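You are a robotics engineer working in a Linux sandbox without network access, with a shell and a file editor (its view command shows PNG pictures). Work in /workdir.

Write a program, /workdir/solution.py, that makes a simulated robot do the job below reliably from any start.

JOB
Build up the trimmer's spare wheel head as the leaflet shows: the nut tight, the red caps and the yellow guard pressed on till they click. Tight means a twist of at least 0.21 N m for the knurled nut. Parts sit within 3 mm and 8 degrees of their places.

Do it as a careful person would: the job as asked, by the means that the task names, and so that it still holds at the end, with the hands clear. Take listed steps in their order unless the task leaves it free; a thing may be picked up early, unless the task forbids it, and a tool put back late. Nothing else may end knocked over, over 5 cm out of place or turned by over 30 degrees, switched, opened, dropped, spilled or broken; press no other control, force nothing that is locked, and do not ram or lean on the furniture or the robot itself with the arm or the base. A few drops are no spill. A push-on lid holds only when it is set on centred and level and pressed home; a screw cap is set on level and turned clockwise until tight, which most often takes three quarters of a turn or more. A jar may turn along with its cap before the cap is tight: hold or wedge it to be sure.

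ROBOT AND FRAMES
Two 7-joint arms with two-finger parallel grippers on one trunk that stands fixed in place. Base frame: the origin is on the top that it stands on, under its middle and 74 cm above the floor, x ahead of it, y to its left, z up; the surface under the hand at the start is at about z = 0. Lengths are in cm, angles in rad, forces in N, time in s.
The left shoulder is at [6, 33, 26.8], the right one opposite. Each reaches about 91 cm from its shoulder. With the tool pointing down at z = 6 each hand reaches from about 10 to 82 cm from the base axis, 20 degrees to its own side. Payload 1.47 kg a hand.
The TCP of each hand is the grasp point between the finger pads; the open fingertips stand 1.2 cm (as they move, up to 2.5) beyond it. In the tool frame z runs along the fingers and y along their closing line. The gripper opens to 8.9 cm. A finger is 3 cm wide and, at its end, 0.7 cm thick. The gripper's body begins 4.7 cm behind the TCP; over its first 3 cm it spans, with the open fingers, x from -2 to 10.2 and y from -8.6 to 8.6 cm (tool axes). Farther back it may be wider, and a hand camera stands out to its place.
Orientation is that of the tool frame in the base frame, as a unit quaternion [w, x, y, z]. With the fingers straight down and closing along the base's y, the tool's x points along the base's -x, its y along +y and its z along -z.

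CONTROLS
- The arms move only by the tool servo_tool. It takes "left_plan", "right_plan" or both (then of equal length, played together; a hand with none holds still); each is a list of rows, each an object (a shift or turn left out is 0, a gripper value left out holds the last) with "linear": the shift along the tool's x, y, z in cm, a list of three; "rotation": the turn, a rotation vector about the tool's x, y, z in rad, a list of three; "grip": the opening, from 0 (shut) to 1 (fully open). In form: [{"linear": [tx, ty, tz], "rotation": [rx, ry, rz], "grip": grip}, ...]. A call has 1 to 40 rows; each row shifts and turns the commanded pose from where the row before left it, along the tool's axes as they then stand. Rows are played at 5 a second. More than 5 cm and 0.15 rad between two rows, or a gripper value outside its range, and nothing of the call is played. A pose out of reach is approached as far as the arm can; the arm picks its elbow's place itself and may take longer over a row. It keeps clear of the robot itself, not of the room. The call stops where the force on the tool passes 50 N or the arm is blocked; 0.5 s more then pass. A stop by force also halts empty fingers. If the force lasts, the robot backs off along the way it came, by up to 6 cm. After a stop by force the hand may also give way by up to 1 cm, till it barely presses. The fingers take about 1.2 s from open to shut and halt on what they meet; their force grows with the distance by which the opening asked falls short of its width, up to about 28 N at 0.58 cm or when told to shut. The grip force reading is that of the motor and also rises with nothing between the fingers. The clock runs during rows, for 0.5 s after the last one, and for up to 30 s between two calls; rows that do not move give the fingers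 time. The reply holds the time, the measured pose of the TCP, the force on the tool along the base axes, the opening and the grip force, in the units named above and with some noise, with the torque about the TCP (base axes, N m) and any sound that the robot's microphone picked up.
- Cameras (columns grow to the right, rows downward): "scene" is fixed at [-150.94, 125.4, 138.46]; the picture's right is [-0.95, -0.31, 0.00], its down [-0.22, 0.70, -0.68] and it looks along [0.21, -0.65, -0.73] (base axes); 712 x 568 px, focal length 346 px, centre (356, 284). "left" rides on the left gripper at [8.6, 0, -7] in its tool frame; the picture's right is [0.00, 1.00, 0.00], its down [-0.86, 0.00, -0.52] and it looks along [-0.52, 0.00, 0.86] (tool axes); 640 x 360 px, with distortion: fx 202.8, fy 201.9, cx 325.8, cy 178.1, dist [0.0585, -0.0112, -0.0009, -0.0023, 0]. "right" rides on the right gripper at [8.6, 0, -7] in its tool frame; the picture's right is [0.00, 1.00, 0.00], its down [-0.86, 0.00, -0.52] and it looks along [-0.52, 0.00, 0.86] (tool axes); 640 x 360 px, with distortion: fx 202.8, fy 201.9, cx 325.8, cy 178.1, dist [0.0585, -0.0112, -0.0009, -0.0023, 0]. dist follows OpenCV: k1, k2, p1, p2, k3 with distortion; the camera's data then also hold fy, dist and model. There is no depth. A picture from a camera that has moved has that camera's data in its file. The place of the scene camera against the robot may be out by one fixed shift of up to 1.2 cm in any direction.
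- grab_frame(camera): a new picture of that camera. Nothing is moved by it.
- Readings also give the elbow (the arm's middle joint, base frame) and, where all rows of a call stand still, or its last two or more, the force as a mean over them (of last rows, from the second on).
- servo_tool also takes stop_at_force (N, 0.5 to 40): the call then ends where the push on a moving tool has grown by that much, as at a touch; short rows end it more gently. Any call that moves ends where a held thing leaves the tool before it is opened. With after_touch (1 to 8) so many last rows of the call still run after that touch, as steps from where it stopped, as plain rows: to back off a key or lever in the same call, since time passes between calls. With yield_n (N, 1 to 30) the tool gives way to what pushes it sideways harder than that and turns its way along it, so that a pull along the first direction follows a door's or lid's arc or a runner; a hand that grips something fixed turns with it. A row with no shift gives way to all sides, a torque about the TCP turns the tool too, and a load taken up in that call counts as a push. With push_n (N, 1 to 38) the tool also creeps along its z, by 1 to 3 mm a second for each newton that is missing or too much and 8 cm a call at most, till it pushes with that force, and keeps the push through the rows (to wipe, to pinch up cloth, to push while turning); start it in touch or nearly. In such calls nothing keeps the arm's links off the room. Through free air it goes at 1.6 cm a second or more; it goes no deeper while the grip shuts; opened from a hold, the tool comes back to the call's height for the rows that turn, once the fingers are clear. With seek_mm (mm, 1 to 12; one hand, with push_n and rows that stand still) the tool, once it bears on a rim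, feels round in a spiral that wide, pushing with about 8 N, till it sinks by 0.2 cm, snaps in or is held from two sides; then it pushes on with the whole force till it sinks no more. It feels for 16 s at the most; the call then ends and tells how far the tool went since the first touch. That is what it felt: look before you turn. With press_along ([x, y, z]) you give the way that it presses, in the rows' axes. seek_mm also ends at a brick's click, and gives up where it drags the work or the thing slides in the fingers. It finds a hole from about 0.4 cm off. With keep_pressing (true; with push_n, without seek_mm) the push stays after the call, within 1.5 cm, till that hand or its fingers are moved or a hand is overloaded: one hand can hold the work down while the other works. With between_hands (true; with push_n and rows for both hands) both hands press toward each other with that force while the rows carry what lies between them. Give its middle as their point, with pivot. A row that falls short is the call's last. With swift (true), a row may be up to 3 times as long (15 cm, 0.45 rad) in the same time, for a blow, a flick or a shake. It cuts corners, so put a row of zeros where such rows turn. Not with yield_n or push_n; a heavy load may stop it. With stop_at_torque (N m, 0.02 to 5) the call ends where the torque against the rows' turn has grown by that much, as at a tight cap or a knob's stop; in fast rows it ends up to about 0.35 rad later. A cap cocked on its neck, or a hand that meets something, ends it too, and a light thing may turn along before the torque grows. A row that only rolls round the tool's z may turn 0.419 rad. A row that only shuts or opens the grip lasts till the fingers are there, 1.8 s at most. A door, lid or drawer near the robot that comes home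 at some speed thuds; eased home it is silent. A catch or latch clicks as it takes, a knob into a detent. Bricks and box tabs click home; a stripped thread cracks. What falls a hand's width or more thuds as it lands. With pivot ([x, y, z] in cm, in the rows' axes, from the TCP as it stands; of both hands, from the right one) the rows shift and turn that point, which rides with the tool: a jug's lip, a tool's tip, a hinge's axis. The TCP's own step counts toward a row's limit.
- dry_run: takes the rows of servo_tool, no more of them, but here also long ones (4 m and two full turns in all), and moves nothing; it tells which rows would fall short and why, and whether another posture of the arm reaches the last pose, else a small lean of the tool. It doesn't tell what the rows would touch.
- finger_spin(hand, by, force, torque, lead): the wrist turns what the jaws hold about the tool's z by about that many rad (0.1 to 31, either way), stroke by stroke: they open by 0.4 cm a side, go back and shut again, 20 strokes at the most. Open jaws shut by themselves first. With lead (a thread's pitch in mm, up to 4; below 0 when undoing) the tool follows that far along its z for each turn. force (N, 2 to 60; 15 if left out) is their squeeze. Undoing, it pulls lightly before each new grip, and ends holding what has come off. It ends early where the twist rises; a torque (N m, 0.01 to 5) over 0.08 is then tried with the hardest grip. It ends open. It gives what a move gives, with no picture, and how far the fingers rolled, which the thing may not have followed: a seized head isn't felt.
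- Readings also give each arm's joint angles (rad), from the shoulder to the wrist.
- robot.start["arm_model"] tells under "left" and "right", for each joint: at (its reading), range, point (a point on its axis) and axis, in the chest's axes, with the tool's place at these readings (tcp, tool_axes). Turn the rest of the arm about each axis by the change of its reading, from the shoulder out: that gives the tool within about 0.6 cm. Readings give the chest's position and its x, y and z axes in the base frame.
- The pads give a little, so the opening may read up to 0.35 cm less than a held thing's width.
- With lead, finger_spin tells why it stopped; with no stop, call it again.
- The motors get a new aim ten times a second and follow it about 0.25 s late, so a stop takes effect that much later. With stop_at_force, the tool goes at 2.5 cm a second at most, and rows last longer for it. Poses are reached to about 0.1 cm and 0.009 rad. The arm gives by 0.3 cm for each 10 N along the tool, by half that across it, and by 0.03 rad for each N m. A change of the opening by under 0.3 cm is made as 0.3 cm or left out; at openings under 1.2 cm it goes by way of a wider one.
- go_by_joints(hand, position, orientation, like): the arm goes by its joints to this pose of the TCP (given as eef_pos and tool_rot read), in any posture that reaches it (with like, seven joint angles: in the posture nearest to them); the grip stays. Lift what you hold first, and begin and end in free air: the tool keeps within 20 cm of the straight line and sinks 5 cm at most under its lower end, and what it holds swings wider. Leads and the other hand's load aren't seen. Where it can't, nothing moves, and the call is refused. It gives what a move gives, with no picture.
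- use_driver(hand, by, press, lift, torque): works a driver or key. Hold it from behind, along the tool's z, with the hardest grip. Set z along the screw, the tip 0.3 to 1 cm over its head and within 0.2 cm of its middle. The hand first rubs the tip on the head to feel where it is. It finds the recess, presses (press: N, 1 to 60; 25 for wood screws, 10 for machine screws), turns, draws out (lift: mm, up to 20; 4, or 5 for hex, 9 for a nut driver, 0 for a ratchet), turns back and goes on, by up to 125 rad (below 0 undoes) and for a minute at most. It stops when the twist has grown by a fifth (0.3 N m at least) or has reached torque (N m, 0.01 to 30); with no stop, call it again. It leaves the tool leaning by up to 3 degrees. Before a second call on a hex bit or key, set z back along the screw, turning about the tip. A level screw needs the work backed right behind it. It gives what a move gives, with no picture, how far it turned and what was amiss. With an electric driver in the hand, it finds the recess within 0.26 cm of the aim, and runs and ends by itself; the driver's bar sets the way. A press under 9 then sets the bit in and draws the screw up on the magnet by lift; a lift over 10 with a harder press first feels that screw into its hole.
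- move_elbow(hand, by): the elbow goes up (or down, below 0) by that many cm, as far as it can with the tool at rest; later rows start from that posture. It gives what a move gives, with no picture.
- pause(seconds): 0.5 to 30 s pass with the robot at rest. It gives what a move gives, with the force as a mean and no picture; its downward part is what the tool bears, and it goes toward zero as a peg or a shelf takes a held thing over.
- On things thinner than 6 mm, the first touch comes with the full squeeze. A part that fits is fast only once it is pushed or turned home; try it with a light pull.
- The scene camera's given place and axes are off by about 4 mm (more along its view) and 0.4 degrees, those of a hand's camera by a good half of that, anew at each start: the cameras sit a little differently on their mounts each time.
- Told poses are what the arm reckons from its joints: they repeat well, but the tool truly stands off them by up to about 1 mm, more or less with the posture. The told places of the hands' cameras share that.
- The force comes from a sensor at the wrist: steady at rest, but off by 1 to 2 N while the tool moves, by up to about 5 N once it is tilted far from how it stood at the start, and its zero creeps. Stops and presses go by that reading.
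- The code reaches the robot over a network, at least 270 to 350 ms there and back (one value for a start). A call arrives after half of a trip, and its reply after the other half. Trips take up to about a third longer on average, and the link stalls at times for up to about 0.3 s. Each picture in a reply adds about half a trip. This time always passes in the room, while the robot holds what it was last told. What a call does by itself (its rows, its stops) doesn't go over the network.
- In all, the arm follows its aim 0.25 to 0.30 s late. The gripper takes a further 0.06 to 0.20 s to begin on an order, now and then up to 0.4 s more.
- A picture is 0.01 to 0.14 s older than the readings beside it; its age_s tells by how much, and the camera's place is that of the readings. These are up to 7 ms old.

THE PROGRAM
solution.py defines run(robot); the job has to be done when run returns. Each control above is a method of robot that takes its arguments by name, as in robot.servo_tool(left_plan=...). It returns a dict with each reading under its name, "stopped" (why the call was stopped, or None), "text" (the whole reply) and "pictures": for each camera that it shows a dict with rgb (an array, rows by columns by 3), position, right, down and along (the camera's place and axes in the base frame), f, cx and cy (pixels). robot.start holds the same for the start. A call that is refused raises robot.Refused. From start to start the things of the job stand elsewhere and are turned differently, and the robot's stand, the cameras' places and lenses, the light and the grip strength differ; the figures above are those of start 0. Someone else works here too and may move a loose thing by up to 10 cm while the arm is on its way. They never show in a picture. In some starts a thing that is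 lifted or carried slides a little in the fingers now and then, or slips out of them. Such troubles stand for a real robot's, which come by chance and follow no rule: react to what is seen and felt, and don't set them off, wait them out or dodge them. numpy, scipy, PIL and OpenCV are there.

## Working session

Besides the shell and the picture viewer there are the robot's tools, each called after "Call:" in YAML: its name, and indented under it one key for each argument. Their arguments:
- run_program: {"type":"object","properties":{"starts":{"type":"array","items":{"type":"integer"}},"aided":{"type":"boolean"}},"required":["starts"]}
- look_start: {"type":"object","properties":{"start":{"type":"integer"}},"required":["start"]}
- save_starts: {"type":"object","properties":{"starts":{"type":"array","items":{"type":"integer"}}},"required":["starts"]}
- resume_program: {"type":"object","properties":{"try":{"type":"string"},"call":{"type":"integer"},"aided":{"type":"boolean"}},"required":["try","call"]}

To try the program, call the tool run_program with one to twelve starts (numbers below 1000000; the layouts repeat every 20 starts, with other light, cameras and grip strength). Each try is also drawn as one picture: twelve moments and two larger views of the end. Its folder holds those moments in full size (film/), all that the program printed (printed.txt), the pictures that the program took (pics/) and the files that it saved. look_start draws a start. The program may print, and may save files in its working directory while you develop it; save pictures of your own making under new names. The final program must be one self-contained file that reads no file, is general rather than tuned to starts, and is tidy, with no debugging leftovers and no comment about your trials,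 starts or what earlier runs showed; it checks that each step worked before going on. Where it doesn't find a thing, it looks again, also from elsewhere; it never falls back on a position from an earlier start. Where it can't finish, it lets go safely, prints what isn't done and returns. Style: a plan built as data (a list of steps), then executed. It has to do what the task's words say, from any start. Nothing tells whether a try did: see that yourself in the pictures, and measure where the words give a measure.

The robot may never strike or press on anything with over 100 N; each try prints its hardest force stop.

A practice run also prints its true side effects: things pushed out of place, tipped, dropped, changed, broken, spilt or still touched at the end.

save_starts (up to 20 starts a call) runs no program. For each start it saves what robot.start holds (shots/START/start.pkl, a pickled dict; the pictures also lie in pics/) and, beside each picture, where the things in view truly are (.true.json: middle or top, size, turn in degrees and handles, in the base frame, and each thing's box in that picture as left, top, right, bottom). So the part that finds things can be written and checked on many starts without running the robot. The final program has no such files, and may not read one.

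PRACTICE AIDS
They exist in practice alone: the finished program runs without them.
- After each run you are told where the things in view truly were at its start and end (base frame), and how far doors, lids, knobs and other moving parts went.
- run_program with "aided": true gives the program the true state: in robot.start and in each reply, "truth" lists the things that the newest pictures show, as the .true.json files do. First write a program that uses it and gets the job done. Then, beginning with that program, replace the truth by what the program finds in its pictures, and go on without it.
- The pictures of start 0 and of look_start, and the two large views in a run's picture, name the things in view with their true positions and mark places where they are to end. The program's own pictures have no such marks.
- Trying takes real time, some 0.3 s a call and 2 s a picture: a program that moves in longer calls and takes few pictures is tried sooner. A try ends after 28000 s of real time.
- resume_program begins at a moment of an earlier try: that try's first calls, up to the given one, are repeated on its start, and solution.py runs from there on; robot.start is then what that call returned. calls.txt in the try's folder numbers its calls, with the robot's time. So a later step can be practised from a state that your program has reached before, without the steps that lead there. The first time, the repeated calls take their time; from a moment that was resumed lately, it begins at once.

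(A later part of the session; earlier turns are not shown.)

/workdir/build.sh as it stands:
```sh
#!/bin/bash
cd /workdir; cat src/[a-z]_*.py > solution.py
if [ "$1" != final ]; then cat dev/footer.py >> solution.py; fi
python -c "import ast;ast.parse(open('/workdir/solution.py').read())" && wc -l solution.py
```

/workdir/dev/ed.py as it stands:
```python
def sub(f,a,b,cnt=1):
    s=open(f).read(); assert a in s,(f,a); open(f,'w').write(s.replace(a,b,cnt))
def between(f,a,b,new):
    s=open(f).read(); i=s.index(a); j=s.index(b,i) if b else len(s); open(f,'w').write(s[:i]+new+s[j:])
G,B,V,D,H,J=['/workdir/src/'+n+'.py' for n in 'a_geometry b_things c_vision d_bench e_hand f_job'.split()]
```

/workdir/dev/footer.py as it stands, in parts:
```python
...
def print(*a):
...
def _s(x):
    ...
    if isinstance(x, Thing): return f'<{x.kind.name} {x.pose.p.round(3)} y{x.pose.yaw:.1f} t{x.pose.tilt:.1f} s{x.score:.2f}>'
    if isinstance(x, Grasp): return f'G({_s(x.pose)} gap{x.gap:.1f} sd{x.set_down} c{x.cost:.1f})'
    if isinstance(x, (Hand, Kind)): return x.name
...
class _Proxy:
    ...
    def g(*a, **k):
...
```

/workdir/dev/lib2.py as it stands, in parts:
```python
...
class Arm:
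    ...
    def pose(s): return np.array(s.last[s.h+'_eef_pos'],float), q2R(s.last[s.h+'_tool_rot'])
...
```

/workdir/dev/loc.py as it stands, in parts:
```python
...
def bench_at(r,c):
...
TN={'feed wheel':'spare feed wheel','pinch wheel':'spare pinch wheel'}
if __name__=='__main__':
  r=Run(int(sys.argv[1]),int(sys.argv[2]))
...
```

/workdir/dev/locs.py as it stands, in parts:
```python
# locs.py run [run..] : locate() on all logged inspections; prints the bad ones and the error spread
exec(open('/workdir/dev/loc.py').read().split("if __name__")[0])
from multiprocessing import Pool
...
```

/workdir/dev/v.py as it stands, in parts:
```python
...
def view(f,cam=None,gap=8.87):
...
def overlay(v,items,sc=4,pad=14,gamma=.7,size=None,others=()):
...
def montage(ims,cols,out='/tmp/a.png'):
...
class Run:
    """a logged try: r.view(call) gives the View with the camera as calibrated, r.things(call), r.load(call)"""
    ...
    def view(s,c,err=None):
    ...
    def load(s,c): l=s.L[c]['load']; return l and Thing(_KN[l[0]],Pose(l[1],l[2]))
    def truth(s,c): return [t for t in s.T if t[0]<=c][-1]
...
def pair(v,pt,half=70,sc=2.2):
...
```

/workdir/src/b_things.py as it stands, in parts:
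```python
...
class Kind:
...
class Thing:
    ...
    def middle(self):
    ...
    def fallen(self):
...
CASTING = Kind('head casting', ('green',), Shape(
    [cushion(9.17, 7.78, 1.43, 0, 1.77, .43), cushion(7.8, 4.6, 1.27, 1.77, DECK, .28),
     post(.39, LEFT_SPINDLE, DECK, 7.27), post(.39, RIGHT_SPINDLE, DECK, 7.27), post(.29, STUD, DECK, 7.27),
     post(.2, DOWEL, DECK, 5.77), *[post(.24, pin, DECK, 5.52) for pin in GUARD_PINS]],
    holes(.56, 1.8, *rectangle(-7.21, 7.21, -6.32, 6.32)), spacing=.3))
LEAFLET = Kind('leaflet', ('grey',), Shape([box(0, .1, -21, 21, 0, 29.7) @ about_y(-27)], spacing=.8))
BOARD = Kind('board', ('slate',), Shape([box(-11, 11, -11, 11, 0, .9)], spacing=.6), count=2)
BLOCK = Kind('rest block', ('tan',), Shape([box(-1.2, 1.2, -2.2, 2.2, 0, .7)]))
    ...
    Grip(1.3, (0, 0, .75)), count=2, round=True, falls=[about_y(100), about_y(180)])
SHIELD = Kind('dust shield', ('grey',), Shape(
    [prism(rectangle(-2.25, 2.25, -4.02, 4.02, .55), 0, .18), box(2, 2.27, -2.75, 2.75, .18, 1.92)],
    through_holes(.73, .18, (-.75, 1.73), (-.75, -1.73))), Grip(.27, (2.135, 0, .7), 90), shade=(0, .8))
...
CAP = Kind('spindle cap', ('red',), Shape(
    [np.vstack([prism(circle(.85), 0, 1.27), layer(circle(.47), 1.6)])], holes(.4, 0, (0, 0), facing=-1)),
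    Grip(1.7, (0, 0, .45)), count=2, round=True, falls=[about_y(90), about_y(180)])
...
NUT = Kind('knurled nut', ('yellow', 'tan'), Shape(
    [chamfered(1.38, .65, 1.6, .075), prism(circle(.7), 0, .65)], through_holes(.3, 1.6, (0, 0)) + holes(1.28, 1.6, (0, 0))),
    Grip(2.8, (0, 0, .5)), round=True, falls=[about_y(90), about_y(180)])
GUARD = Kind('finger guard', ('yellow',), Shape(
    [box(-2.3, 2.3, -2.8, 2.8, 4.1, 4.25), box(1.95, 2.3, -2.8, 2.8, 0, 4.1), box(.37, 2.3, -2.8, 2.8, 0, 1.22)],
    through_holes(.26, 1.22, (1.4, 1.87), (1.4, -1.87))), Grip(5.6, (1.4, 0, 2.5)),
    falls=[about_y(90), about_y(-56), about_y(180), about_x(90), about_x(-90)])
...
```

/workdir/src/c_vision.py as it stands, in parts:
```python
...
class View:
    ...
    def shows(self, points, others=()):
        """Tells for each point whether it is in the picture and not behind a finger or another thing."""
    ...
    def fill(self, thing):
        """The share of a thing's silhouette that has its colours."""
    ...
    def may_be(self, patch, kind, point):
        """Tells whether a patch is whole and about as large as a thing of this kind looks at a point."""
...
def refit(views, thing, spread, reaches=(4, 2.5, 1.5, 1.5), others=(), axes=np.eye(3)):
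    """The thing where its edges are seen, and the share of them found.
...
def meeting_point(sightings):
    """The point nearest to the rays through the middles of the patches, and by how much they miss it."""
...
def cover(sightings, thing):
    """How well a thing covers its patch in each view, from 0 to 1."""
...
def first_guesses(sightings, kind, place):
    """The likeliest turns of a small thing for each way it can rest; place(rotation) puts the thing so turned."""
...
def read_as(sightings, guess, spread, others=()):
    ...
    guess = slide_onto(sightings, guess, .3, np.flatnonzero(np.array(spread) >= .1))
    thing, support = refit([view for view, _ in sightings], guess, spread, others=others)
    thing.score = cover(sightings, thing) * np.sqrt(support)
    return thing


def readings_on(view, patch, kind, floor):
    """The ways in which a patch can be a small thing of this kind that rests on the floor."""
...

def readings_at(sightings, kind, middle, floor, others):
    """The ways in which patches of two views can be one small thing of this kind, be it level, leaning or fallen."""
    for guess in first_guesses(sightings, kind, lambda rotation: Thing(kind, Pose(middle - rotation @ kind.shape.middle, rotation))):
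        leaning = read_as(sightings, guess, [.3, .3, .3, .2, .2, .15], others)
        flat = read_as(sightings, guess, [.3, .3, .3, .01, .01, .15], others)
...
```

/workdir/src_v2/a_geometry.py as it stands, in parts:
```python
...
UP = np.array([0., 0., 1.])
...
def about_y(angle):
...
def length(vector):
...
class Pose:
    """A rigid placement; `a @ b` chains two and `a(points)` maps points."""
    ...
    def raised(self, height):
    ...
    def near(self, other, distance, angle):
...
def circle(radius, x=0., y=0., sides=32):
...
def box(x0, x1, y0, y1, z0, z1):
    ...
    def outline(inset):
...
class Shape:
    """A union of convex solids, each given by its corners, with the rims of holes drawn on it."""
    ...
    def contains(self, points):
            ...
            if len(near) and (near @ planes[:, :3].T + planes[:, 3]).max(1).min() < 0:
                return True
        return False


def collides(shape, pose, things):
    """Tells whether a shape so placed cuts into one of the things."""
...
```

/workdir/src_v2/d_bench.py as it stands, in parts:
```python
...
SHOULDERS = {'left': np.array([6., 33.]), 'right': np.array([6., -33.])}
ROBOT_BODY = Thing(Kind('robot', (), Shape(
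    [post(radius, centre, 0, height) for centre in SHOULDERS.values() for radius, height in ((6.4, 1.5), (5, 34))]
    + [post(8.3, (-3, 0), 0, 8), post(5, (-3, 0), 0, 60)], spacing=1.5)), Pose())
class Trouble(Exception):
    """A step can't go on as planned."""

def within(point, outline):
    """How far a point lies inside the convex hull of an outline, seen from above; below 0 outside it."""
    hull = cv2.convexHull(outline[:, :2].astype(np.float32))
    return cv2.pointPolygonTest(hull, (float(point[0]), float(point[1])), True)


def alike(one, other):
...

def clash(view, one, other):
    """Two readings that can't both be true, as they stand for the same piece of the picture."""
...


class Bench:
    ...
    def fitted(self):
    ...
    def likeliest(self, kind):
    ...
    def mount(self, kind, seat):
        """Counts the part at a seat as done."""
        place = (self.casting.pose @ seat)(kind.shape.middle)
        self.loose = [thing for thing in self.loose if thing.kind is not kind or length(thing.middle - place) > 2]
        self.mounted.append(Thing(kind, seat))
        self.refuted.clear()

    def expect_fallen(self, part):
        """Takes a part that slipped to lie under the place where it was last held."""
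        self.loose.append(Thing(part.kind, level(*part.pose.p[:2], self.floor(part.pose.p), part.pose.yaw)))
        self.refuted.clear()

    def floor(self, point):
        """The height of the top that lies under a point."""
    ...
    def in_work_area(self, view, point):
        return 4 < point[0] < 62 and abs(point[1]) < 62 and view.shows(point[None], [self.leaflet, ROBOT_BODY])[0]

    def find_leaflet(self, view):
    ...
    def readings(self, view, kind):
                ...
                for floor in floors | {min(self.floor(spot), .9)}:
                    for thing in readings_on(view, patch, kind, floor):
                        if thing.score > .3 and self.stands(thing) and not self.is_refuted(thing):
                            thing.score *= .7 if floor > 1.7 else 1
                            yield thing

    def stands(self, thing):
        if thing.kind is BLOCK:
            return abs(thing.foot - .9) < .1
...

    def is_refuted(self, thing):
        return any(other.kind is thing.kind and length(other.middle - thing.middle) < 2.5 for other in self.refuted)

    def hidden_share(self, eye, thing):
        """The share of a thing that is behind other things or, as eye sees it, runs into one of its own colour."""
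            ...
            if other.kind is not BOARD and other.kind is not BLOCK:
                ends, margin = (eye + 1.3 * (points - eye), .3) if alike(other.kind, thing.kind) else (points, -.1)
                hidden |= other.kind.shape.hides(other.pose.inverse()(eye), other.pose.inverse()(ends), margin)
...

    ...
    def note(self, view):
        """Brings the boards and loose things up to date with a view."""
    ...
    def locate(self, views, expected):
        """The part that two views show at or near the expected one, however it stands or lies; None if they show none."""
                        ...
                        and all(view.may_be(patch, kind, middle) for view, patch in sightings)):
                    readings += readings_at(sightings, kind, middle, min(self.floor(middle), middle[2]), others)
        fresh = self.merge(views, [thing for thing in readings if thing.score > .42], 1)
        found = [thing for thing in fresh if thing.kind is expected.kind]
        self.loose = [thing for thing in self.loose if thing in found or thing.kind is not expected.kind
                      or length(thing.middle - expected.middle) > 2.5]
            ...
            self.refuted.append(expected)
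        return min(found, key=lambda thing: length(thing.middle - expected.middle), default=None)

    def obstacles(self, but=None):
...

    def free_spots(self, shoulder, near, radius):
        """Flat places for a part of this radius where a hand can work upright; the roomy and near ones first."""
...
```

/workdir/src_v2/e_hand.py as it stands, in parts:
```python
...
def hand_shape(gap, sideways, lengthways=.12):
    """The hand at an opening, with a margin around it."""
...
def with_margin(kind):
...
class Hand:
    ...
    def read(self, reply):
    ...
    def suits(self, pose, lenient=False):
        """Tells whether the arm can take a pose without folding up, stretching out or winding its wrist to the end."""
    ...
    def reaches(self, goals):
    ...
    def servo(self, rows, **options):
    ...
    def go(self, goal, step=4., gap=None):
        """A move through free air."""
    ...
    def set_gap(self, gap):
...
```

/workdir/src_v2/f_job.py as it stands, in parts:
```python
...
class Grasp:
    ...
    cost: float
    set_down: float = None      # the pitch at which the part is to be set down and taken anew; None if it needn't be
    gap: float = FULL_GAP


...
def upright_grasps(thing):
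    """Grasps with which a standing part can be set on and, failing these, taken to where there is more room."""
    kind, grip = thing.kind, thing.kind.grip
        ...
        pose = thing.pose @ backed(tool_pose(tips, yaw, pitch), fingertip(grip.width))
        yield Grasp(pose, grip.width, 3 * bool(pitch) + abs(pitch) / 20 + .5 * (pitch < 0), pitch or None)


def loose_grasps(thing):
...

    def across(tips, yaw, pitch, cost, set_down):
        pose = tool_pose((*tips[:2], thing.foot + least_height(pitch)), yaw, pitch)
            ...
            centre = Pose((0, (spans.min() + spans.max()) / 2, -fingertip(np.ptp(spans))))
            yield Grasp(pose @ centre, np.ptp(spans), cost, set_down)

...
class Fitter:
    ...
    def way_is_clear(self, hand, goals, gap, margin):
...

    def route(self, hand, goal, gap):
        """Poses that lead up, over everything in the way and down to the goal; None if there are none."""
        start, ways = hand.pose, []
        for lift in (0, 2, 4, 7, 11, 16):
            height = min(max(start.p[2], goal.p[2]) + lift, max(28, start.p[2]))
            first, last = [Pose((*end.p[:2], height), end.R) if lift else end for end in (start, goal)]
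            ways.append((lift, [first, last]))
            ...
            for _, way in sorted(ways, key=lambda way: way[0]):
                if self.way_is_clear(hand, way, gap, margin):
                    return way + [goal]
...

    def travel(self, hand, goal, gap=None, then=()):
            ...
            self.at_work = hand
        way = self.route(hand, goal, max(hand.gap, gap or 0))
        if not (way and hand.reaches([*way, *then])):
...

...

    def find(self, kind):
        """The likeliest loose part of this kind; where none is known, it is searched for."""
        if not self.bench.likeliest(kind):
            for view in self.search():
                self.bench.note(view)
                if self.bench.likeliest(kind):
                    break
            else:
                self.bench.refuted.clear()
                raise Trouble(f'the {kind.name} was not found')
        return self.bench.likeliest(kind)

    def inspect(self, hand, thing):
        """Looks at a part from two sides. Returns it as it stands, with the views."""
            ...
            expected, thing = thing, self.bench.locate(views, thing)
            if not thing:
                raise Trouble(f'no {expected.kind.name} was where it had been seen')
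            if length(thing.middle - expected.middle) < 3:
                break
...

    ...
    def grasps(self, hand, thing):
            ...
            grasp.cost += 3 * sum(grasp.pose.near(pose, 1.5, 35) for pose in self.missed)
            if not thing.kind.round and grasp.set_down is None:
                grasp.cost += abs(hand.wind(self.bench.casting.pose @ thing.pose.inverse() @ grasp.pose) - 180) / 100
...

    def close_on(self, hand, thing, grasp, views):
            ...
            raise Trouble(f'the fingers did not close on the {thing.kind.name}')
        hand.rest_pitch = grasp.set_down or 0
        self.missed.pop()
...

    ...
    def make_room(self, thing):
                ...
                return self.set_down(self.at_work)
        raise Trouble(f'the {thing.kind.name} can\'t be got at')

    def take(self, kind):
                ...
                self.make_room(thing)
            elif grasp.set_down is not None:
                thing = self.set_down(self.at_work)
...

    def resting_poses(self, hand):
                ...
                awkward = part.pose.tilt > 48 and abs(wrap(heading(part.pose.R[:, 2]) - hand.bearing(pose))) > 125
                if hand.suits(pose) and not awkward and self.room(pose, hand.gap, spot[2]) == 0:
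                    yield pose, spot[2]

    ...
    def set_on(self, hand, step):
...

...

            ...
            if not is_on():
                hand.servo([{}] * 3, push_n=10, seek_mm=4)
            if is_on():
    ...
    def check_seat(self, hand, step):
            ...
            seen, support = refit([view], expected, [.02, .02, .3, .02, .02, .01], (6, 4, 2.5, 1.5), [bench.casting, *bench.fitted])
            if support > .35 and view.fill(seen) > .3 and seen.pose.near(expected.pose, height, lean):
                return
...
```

```bash
cd /workdir && cat > /tmp/s.py <<'EOF'
exec(open('/workdir/dev/loc.py').read().split("if __name__")[0])
ims=[]
for run,st,cs in ((13,3,(193,195)),(13,3,(248,250)),(14,42,(101,104))):
    r=Run(run,st); tr=[t for t in r.truth(cs[1])[6] if t[0]=='dust shield'][0]; print(tr)
    B=bench_at(r,cs[0]); vs=[r.view(c) for c in cs]
    others=[t for t in B.things if t.kind is CASTING or t.kind.grip and not alike(t.kind,SHIELD)]; best=None
    for patches in product(*[B.patches(v,SHIELD) for v in vs]):
        s=list(zip(vs,patches)); m,miss=meeting_point(s)
        if length(m-tr[1])<3 and miss<1:
            print(cs,m,miss,[v.may_be(p,SHIELD,m) for v,p in s])
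            rs=sorted(readings_at(s,SHIELD,m,min(B.floor(m),m[2]),others),key=lambda t:-t.score); best=rs[0]
            for t in rs[:4]: print('   ',t.middle,f'y{t.pose.yaw:.1f} t{t.pose.tilt:.1f} s{t.score:.2f} cov{cover(s,t):.2f} foot{t.foot:.2f}')
    for v in vs: ims+=[overlay(v,[(SHIELD.shape,best.pose)],size=270),pair(v,tr[1],70,1.9)[1]]
montage(ims,4)
EOF
python /tmp/s.py
```

```text
('dust shield', [28.9, 1.9, 6.0], -90.0, 11)
(193, 195) [28.643  1.667  5.021] 0.06414083526077337 [np.True_, np.True_]
    [28.641  1.954  5.996] y-0.1 t5.1 s0.60 cov0.92 foot4.82
    [28.73   1.879  6.187] y0.2 t6.7 s0.60 cov0.91 foot4.94
    [28.62   2.076  5.703] y0.0 t1.6 s0.55 cov0.90 foot4.67
    [28.62   2.074  5.705] y0.0 t1.6 s0.54 cov0.89 foot4.67
('dust shield', [29.0, 1.9, 6.0], -90.0, 11)
(248, 250) [28.785  1.618  5.079] 0.04988407169091448 [np.True_, np.True_]
    [28.752  1.776  6.069] y-0.4 t3.5 s0.64 cov0.90 foot4.87
    [28.794  1.77   6.103] y-0.2 t5.0 s0.64 cov0.90 foot4.86
    [28.735  1.869  5.746] y-0.1 t1.4 s0.59 cov0.88 foot4.69
    [28.735  1.869  5.746] y-0.1 t1.4 s0.59 cov0.88 foot4.69
('dust shield', [28.4, 38.4, 2.3], -178.0, 6)
(101, 104) [28.725 37.747  0.286] 0.17831991701350694 [np.True_, np.True_]
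    [28.497 38.323  2.158] y-91.8 t1.7 s0.48 cov0.82 foot1.07
    [28.497 38.323  2.158] y-91.9 t1.7 s0.48 cov0.82 foot1.06
    [28.294 38.231  2.023] y-91.5 t1.3 s0.47 cov0.80 foot0.96
    [28.296 38.233  2.025] y-91.5 t1.4 s0.47 cov0.80 foot0.96
```

View /tmp/a.png

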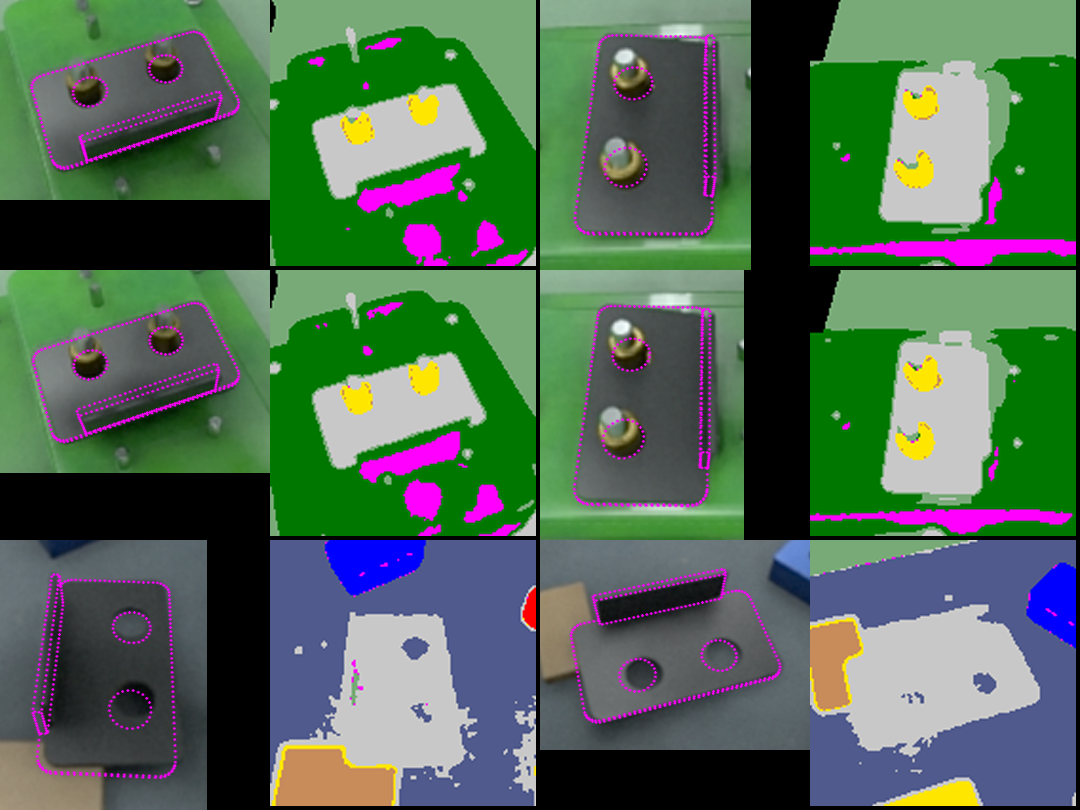

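```bash
cd /workdir && cat > /tmp/e1.py <<'EOF'
exec(open('/workdir/dev/ed.py').read())
sub(V,"""    thing, support = refit([view for view, _ in sightings], guess, spread, others=others)
""","""    reaches = (8, 6, 4, 2.5, 1.5, 1.5) if guess.kind is SHIELD else (4, 2.5, 1.5, 1.5)
    thing, support = refit([view for view, _ in sightings], guess, spread, reaches, others)
""")
EOF
python /tmp/e1.py; time python dev/locs.py 13 14 | grep shield
```

```text
dust shield 31 d max [0.18 0.21 0.12] yaw 0.5 tilt 4.7 score [0.56 0.69] t 0.9
real	1m5.975s
user	2m7.319s
sys	0m0.923s
```

```bash
cd /workdir && awk -F'[][ ]+' '$2>=228 && $2<=240' runs/014_start43/log.txt | cut -c1-230 | grep -v "servo" ; awk -F'[][ ]+' '$2>=368 && $2<=384' runs/014_start46/log.txt | cut -c1-230 | grep -v servo; cat > /tmp/s.py <<'EOF'
exec(open('/workdir/dev/loc.py').read().split("if __name__")[0])
ims=[]
r=Run(14,43); c=[c for c in r.calls if c<=239][-1]; v=r.view(c); B=bench_at(r,c)
cap=min([t for t in B.loose if t.kind is CAP],key=lambda t:length(t.middle-v.tool.p)); print(c,cap.middle,B.hidden_share(v.camera.p,cap),[(t.kind.name,t.middle,t.pose.yaw) for t in B.loose])
ims+=[overlay(v,[(t.kind.shape,t.pose) for t in B.loose if length(t.middle-cap.middle)<8],size=400),pair(v,cap.middle,90,2.2)[1]]
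r=Run(14,46); cs=[c for c in r.calls if c<=376][-2:]; vs=[r.view(c) for c in cs]; B=bench_at(r,cs[0]); g=B.likeliest(GUARD); print(cs,g.middle,g.pose.yaw,g.pose.tilt)
f=B.locate(vs,g); print(f.middle,f.pose.yaw,f.pose.tilt,f.score)
for v in vs: ims+=[overlay(v,[(f.kind.shape,f.pose)],size=400)]
montage(ims,2)
EOF
python /tmp/s.py
```

```text
[229  368.7]    look
[234  374.4]    look
[234  374.4]    note cpu0.6 board[27.1 31.1]t0s0.87 board[ 27.1 -26.6]t0s0.72 cap[ 24.2 -30.3]t0s0.78 nut[ 25.3 -22.5]t0s0.72 guide[21.2 29.4]t0s0.84 block[32.9 26.7]t0s0.74 cap[23.7 34.7]t0s0.72 guard[29.1 37. ]t0s0.62
[234  374.4]    note cpu0.5 board[27.1 31.1]t0s0.87 board[ 27.1 -26.6]t0s0.72 cap[ 24.2 -30.3]t0s0.78 nut[ 25.3 -22.5]t0s0.72 block[32.9 26.7]t0s0.74 guide[21.2 29.3]t0s0.84 cap[23.7 34.7]t0s0.79 guard[29.1 37. ]t0s0.68
[234  374.4] < inspect [<spindle cap [23.669 34.666  0.906] y-1.1 t0.3 s0.76> [v229 v234]] cpu1.7 
[236  380.5] > close_on [left <spindle cap [23.669 34.666  0.906] y-1.1 t0.3 s0.76> G(T([24.09 34.76  3.93] y-166.1 l[-0.2 -9.9]) gap3.3 sd10 c3.9) [v229 v234]]
[239  384.1]    look
[239  384.1]      refit close_on <spindle cap [23.66  34.666  0.907] y-1.1 t0.3 s0.76> d [-0.009 -0.     0.001] [-0. -0.  0.] sup0.03 fill [0.0]
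[239  384.1] PRINT red cap pressed on the left spindle: the spindle cap was not between the fingers
[239  384.1] > empty_hand []
[240  386.3] < empty_hand None cpu0.0 
[240  386.3] > inspect [right <spindle cap [ 24.193 -30.342   0.9  ] y-0.3 t0.0 s0.78>]
[368  774.4]    look
[368  774.4]      refit check_seat <knurled nut [27.181  6.441  6.251] y-0.3 t1.0 s1.00> d [0.013 0.006 0.061] [-0.6  0.8 -0. ] sup0.59 fill [0.82]
[368  774.4] < check_seat None cpu0.1 
[368  774.4] < screw_tight None cpu0.2 
[368  774.4] < do None cpu3.2 
[368  774.4] PRINT done: knurled nut tight on the stud
[368  774.4] > do [yellow guard pressed on t]
[368  774.4] > inspect [left <finger guard [34.384 40.95   0.9  ] y113.3 t0.0 s0.58>]
[373  781.8]    look
[376  785.7]    look
[376  785.7]    note cpu0.6 board[32.3 36.2]t0s0.87 board[ 29. -21.]t0s0.85 block[37.5 31.2]t0s0.82 guard[34.4 41.1]t0s0.81
[376  785.7]    note cpu0.5 board[32.3 36.2]t0s0.87 board[ 29. -21.]t0s0.85 block[37.5 31.2]t0s0.82 guard[34.4 41.1]t0s0.81
[376  785.7] < inspect [<finger guard [34.931 39.641  2.56 ] y-64.4 t72.9 s0.57> [v373 v376]] cpu4.6 
[378  796.3] > close_on [left <finger guard [34.931 39.641  2.56 ] y-64.4 t72.9 s0.57> G(T([34.34 41.1   3.92] y-65.7 l[0. 0.]) gap7.3 sd-72 c1.1) [v373 v376]]
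[381  799.9]    look
[381  799.9]      refit close_on <finger guard [34.996 39.503  2.584] y-64.3 t72.9 s0.57> d [ 0.065 -0.138  0.024] [-0.   0.   0.1] sup0.11 fill [0.94]
[381  799.9] PRINT yellow guard pressed on the rear pins: the finger guard was not between the fingers
[381  799.9] > empty_hand []
[382  802.2] < empty_hand None cpu0.0 
[382  802.2] > inspect [left <finger guard [34.931 39.641  2.56 ] y-64.4 t72.9 s0.57>]
239 [23.669 34.662  1.706] 0.14772727272727273 [('spindle cap', array([ 24.193, -30.342,   1.7  ]), np.float64(-0.2936518216772629)), ('knurled nut', array([ 25.288, -22.49 ,   1.7  ]), np.float64(-0.6292538663034946)), ('rest block', array([32.914, 26.744,  1.25 ]), np.float64(1.7933229507264101)), ('edge guide', array([21.195, 29.335,  1.7  ]), np.float64(1.801196652672931)), ('finger guard', array([29.1  , 37.039,  3.025]), np.float64(-87.50867896404155)), ('spindle cap', array([23.669, 34.662,  1.706]), np.float64(-1.1110238193679893))]
[373, 376] [34.384 40.95   3.025] 113.3094237239285 0.0
[34.419 41.028  3.083] 113.5069632437806 0.18054178574065124 0.8072081500555276
```

View /tmp/a.png

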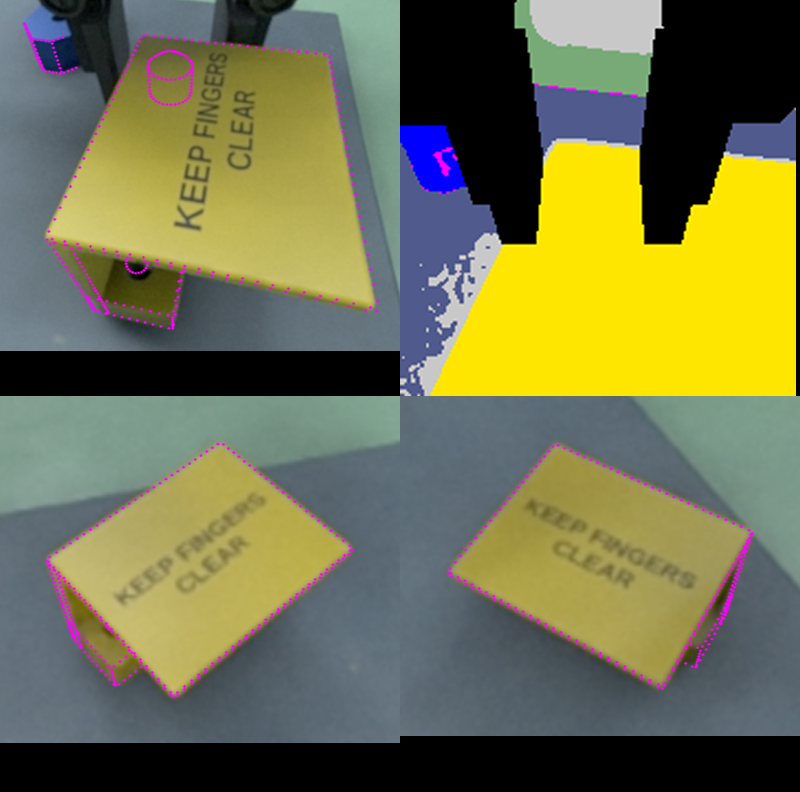

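```bash
cd /workdir && cat > /tmp/e1.py <<'EOF'
exec(open('/workdir/dev/ed.py').read())
# leaflet as a wedge
sub(B,"""LEAFLET = Kind('leaflet', ('grey',), Shape([box(0, .1, -21, 21, 0, 29.7) @ about_y(-27)], spacing=.8))""",
"""LEAFLET = Kind('leaflet', ('grey',), Shape(
    [np.array([(x, y, z) for x, z in ((0, 0), (13.5, 0), (13.5, 26.45)) for y in (-21, 21)])], spacing=.8))""")
# known things as guesses
between(V,"def readings_at(","        leaning = ",'''def readings_at(sightings, kind, middle, floor, known, others):
    """The ways in which patches of two views can be one small thing of this kind, be it level, leaning or fallen."""
    guesses = first_guesses(sightings, kind, lambda rotation: Thing(kind, Pose(middle - rotation @ kind.shape.middle, rotation)))
    for guess in guesses + [thing for thing in known if thing.kind is kind and cover(sightings, thing) > .5]:
''')
sub(D,"min(self.floor(middle), middle[2]), others)","min(self.floor(middle), middle[2]), self.loose, others)")
sub(D,"else (points, -.1)","else (points, -.03)")
sub(D,"""        return 4 < point[0] < 62 and abs(point[1]) < 62 and view.shows(point[None], [self.leaflet, ROBOT_BODY])[0]
""","""        return (4 < point[0] < 58 and abs(point[1]) < 64 and all(length(point[:2] - base) > 8 for base in SHOULDERS.values())
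                and within(point, self.leaflet.corners) < -1 and view.shows(point[None], [self.leaflet, ROBOT_BODY])[0])
""")
between(D,"                    for thing in readings_on(view","    def stands(","""                    for thing in readings_on(view, patch, kind, floor):
                        thing.score *= .75 if floor > 1.7 else 1
                        if thing.score > .35 and self.stands(thing):
                            thing.score *= .6 ** sum(same_place(thing, other) for other in self.refuted)
                            yield thing

""")
between(D,"    def is_refuted(","    def hidden_share(","""    def refute(self, thing):
        \"\"\"Gives up a reading, and trusts later ones at its place less.\"\"\"
        self.loose = [other for other in self.loose if not same_place(thing, other)]
        self.refuted.append(thing)

""")
between(D,"        self.loose = [thing for thing in self.loose if thing in found or","        return min(found","""        if found:
            self.loose = [thing for thing in self.loose if thing in found or not same_place(thing, expected)]
""")
sub(D,"""def clash(view, one, other):""","""def same_place(one, other):
    return one.kind is other.kind and length(one.middle - other.middle) < 2.5


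def clash(view, one, other):""")
sub(D,"""        place = (self.casting.pose @ seat)(kind.shape.middle)
        self.loose = [thing for thing in self.loose if thing.kind is not kind or length(thing.middle - place) > 2]
        self.mounted.append(Thing(kind, seat))
        self.refuted.clear()
""","""        self.mounted.append(Thing(kind, seat))
        self.loose = [thing for thing in self.loose if not same_place(thing, self.fitted[-1])]
""")
sub(D,"""part.pose.yaw)))
        self.refuted.clear()
""","""part.pose.yaw)))
""")
between(D,"    def free_spots(","",'''    def is_free(self, outline, margin):
        """Tells whether an outline on the bench lies on one flat top, and by a margin clear of all things."""
        return len({self.floor(point) for point in outline}) == 1 and not any(
            within(point, thing.corners) > -margin - (thing not in self.loose) * 2.5
            for thing in self.things if thing.kind is not BOARD for point in (outline.mean(0), *outline))

    def free_spots(self, shoulder, near, radius):
        """Flat places for a part of this radius where a hand can work upright; the roomy and near ones first."""
        spots = [np.array([x, y]) for x in range(14, 44, 2) for y in range(-58, 60, 2)
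                 if 25 < length((x, y) - shoulder) < 46 and length((x, y) - near[:2]) > 4]
        for reach, spot in product((radius + 2, radius + .5, radius * .6), sorted(spots, key=lambda spot: length(spot - near[:2]))):
            if self.is_free(circle(reach, *spot, sides=12), 1.5):
                yield np.array([*spot, self.floor(spot)])
''')

# grasps
sub(J,"""    set_down: float = None      # the pitch at which the part is to be set down and taken anew; None if it needn't be
""","""    rest_pitch: float           # the tool's pitch at which the part is to be set down
    ready: bool = False         # whether the part can be set on as it is held
""")
sub(J,'''    """Grasps with which a standing part can be set on and, failing these, taken to where there is more room."""''',
'''    """Grasps with which a standing part can be set on. The nut can be spun only by an upright tool."""''')
sub(J,"3 * bool(pitch) + abs(pitch) / 20 + .5 * (pitch < 0), pitch or None)","3 * bool(pitch) + abs(pitch) / 20 + .5 * (pitch < 0), pitch, kind is not NUT or not pitch)")
sub(J,"def across(tips, yaw, pitch, cost, set_down):","def across(tips, yaw, pitch, cost, rest_pitch):")
sub(J,"np.ptp(spans), cost, set_down)","np.ptp(spans), cost, rest_pitch)")
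sub(J,"if not thing.kind.round and grasp.set_down is None:","if grasp.ready and not thing.kind.round:")
sub(J,"hand.rest_pitch = grasp.set_down or 0","hand.rest_pitch = grasp.rest_pitch")
sub(J,"elif grasp.set_down is not None:","elif not grasp.ready:")
sub(J,"hand.servo([{}] * 3, push_n=10, seek_mm=4)","hand.servo([{}] * 3, push_n=10, seek_mm=4, press_along=(-UP @ hand.pose.R).tolist())")
sub(J,"""                if hand.suits(pose) and not awkward and self.room(pose, hand.gap, spot[2]) == 0:
""","""                footprint = with_margin(load.kind).corners @ part.pose.R.T + (pose @ load.pose).p
                if hand.suits(pose) and not awkward and self.bench.is_free(outline_of(footprint), .5) and self.room(pose, hand.gap, spot[2]) == 0:
""")
sub(D,'''def within(point, outline):
    """How far a point lies inside the convex hull of an outline, seen from above; below 0 outside it."""
    hull = cv2.convexHull(outline[:, :2].astype(np.float32))
    return cv2.pointPolygonTest(hull, (float(point[0]), float(point[1])), True)
''','''def outline_of(points):
    """The convex hull of points, seen from above."""
    return cv2.convexHull(points[:, :2].astype(np.float32))[:, 0]


def within(point, points):
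    """How far a point lies inside the outline of others; below 0 outside it."""
    return cv2.pointPolygonTest(outline_of(points), (float(point[0]), float(point[1])), True)
''')
# route
sub(J,"""    def route(self, hand, goal, gap):
        \"\"\"Poses that lead up, over everything in the way and down to the goal; None if there are none.\"\"\"
        start, ways = hand.pose, []
""","""    def route(self, hand, goal, gap):
        \"\"\"Poses that lead up, over everything in the way and down to the goal; None if there are none.\"\"\"
        start, ways, things = hand.pose, [], self.bench.obstacles()
        if any(collides(hand_shape(round(gap, 1), .1), goal.raised(height), things) for height in (0, 2, 4, 8)):
            return None
""")
sub(J,"""                if self.way_is_clear(hand, way, gap, margin):""","""                if self.way_is_clear(hand, way, min(gap, hand.gap), margin):""")
between(J,"        way = self.route(hand, goal, max(","        return True\n\n    def park","""        way = self.route(hand, goal, gap or hand.gap)
        if not (way and hand.reaches([*way, *then])):
            return False
        for pose in way:
            if not hand.pose.near(pose, .3, 1.2):
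                hand.go(pose, 2.5 if hand.load else 4.5, gap if gap and gap < hand.gap - .3 else None)
        if gap and abs(hand.gap - gap) > .3:
            hand.set_gap(gap)
""")
between(J,"    def find(self, kind):","    def inspect(",'''    def find(self, kind):
        """The likeliest loose part of this kind; where none is well known, it is searched for."""
        for view in chain([None], self.search()):
            if view:
                self.bench.note(view)
            part = self.bench.likeliest(kind)
            if part and part.score > .5:
                break
        if not part:
            raise Trouble(f'the {kind.name} was not found')
        return part

''')
sub(J,"""            if not thing:
                raise Trouble(f'no {expected""","""            if not thing:
                self.bench.refute(expected)
                raise Trouble(f'no {expected""")
sub(J,"""        raise Trouble(f'the {thing.kind.name} can\\'t be got at')""","""        self.bench.refute(thing)
        raise Trouble(f'the {thing.kind.name} can\\'t be got at')""")
sub(J,"""            if support > .35 and view.fill(seen) > .3 and seen.pose.near(expected.pose, height, lean):""",
"""            if support > .3 and view.fill(seen) > .3 and -.4 < seen.pose.p[2] - step.seat.p[2] < height and seen.pose.tilt < lean:""")
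sub('/workdir/dev/footer.py',"sd{x.set_down}","sd{x.rest_pitch}{x.ready}")
EOF
python /tmp/e1.py; ./build.sh; (python dev/fake.py 0 2 v > /tmp/f0.txt 2>&1 & python dev/fake.py 1 2 v > /tmp/f1.txt 2>&1; wait); sort -n /tmp/f0.txt /tmp/f1.txt | sed -E 's/ \[y-?[0-9]+ d0.0 s0.4\]//g' | cut -c1-330
```

```text
1637 solution.py
0 sim365 n170 cpu5 r:bush l:bush/p20 l:shield/s0.60 r:feed r:pinch [y-120 d0.0 s0.25] l:cap r:cap l:guide r:nut l:guard
1 sim379 n179 cpu5 l:bush/p10 r:bush l:shield r:feed r:pinch [y-120 d0.0 s0.25] r:cap l:cap l:guide r:nut/p10 down[ 32. -32.]t0w224 r:nut l:guard
2 sim365 n170 cpu4 l:bush/s0.40 r:bush l:shield/p-2 r:feed/p10 r:pinch [y-120 d0.0 s0.25] r:cap l:cap l:guide/p-28 r:nut l:guard
3 sim367 n176 cpu4 l:bush r:bush/p20 l:shield r:feed/p20 [y135 d0.0 s0.25] r:pinch [y-120 d0.0 s0.25] r:cap/p10 l:cap/p10/s0.60 l:guide/p20 r:nut l:guard
4 sim349 n162 cpu4 l:bush r:bush l:shield r:feed r:pinch [y-120 d0.0 s0.25] r:cap l:cap l:guide/p20 r:nut l:guard
5 sim379 n181 cpu5 r:bush l:bush l:shield r:feed r:pinch [y-120 d0.0 s0.25] r:cap/p10 l:cap l:guide r:nut/p10 down[ 32. -32.]t0w224 r:nut l:guard
6 sim454 n209 cpu5 r:bush l:bush/p20/w1.9 down[23.3 52.7]t101w268 l:bush/s0.60/w1.6 down[27.6 54.4]t32w87 l:bush l:shield r:feed r:pinch [y-120 d0.0 s0.25] l:cap r:cap l:guide/p10 r:nut/p10 down[ 30. -24.]t0w224 r:nut l:guard
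7 sim347 n166 cpu4 l:bush/p20 r:bush l:shield r:feed r:pinch [y-120 d0.0 s0.25] r:cap l:cap l:guide r:nut l:guard
8 sim346 n164 cpu4 l:bush r:bush l:shield r:feed r:pinch [y-120 d0.0 s0.25] r:cap l:cap l:guide/p20 r:nut l:guard
9 sim352 n165 cpu4 r:bush l:bush/p20 l:shield r:feed r:pinch [y-120 d0.0 s0.25] r:cap l:cap l:guide r:nut l:guard
10 sim386 n183 cpu4 r:bush l:bush/p10 l:shield r:feed/p20 [y135 d0.0 s0.25] r:pinch [y-120 d0.0 s0.25] r:cap/p20 l:cap/p20 l:guide/p10 r:nut/p10 down[ 32. -30.]t0w224 r:nut l:guard
11 sim404 n190 cpu5 l:bush r:bush l:shield r:feed/p20 [y135 d0.0 s0.25] r:pinch [y-120 d0.0 s0.25] r:cap/p10/s0.60 r:cap/p10 l:guide/p20/s0.60 r:nut/p10 down[ 30. -24.]t0w180 r:nut l:guard
12 sim348 n166 cpu4 r:bush l:bush l:shield r:feed r:pinch/s0.60 [y-120 d0.0 s0.25] r:cap l:cap l:guide/p10 r:nut l:guard
13 sim361 n168 cpu4 l:bush r:bush l:shield r:feed/p20 [y135 d0.0 s0.25] r:pinch [y-120 d0.0 s0.25] l:cap/p20 r:cap/p20 l:guide/p10 r:nut l:guard
14 sim403 n187 cpu4 r:bush l:bush/p20 l:guard down[34. 40.]t0w180 l:shield/p-2 r:feed r:pinch [y-120 d0.0 s0.25] r:cap l:cap l:guide r:nut l:guard
15 sim393 n183 cpu5 l:bush r:bush/p10 l:guard down[32. 42.]t0w180 l:shield/p-1 r:feed r:pinch [y-120 d0.0 s0.25] r:cap l:cap l:guide r:nut l:guard
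16 sim385 n187 cpu5 l:bush/w1.6 down[42.1 26.5]t32w88 l:bush r:bush l:shield r:feed r:pinch [y-120 d0.0 s0.25] r:cap l:cap/p10 l:guide/p20 r:nut l:guard
17 sim354 n164 cpu4 r:bush l:bush/p10 l:shield r:feed r:pinch [y-120 d0.0 s0.25] l:cap r:cap l:guide/p10 r:nut l:guard
18 sim390 n185 cpu5 l:bush/w1.6 down[41.9 40.5]t32w88 l:bush r:bush/p10 l:shield r:feed/p20 [y135 d0.0 s0.25] r:pinch [y-120 d0.0 s0.25] r:cap/p10 l:cap/p20 l:guide/p10 r:nut l:guard
19 sim349 n164 cpu4 l:bush r:bush/p10 l:shield r:feed r:pinch [y-120 d0.0 s0.25] r:cap l:cap l:guide/p10 r:nut l:guard
```

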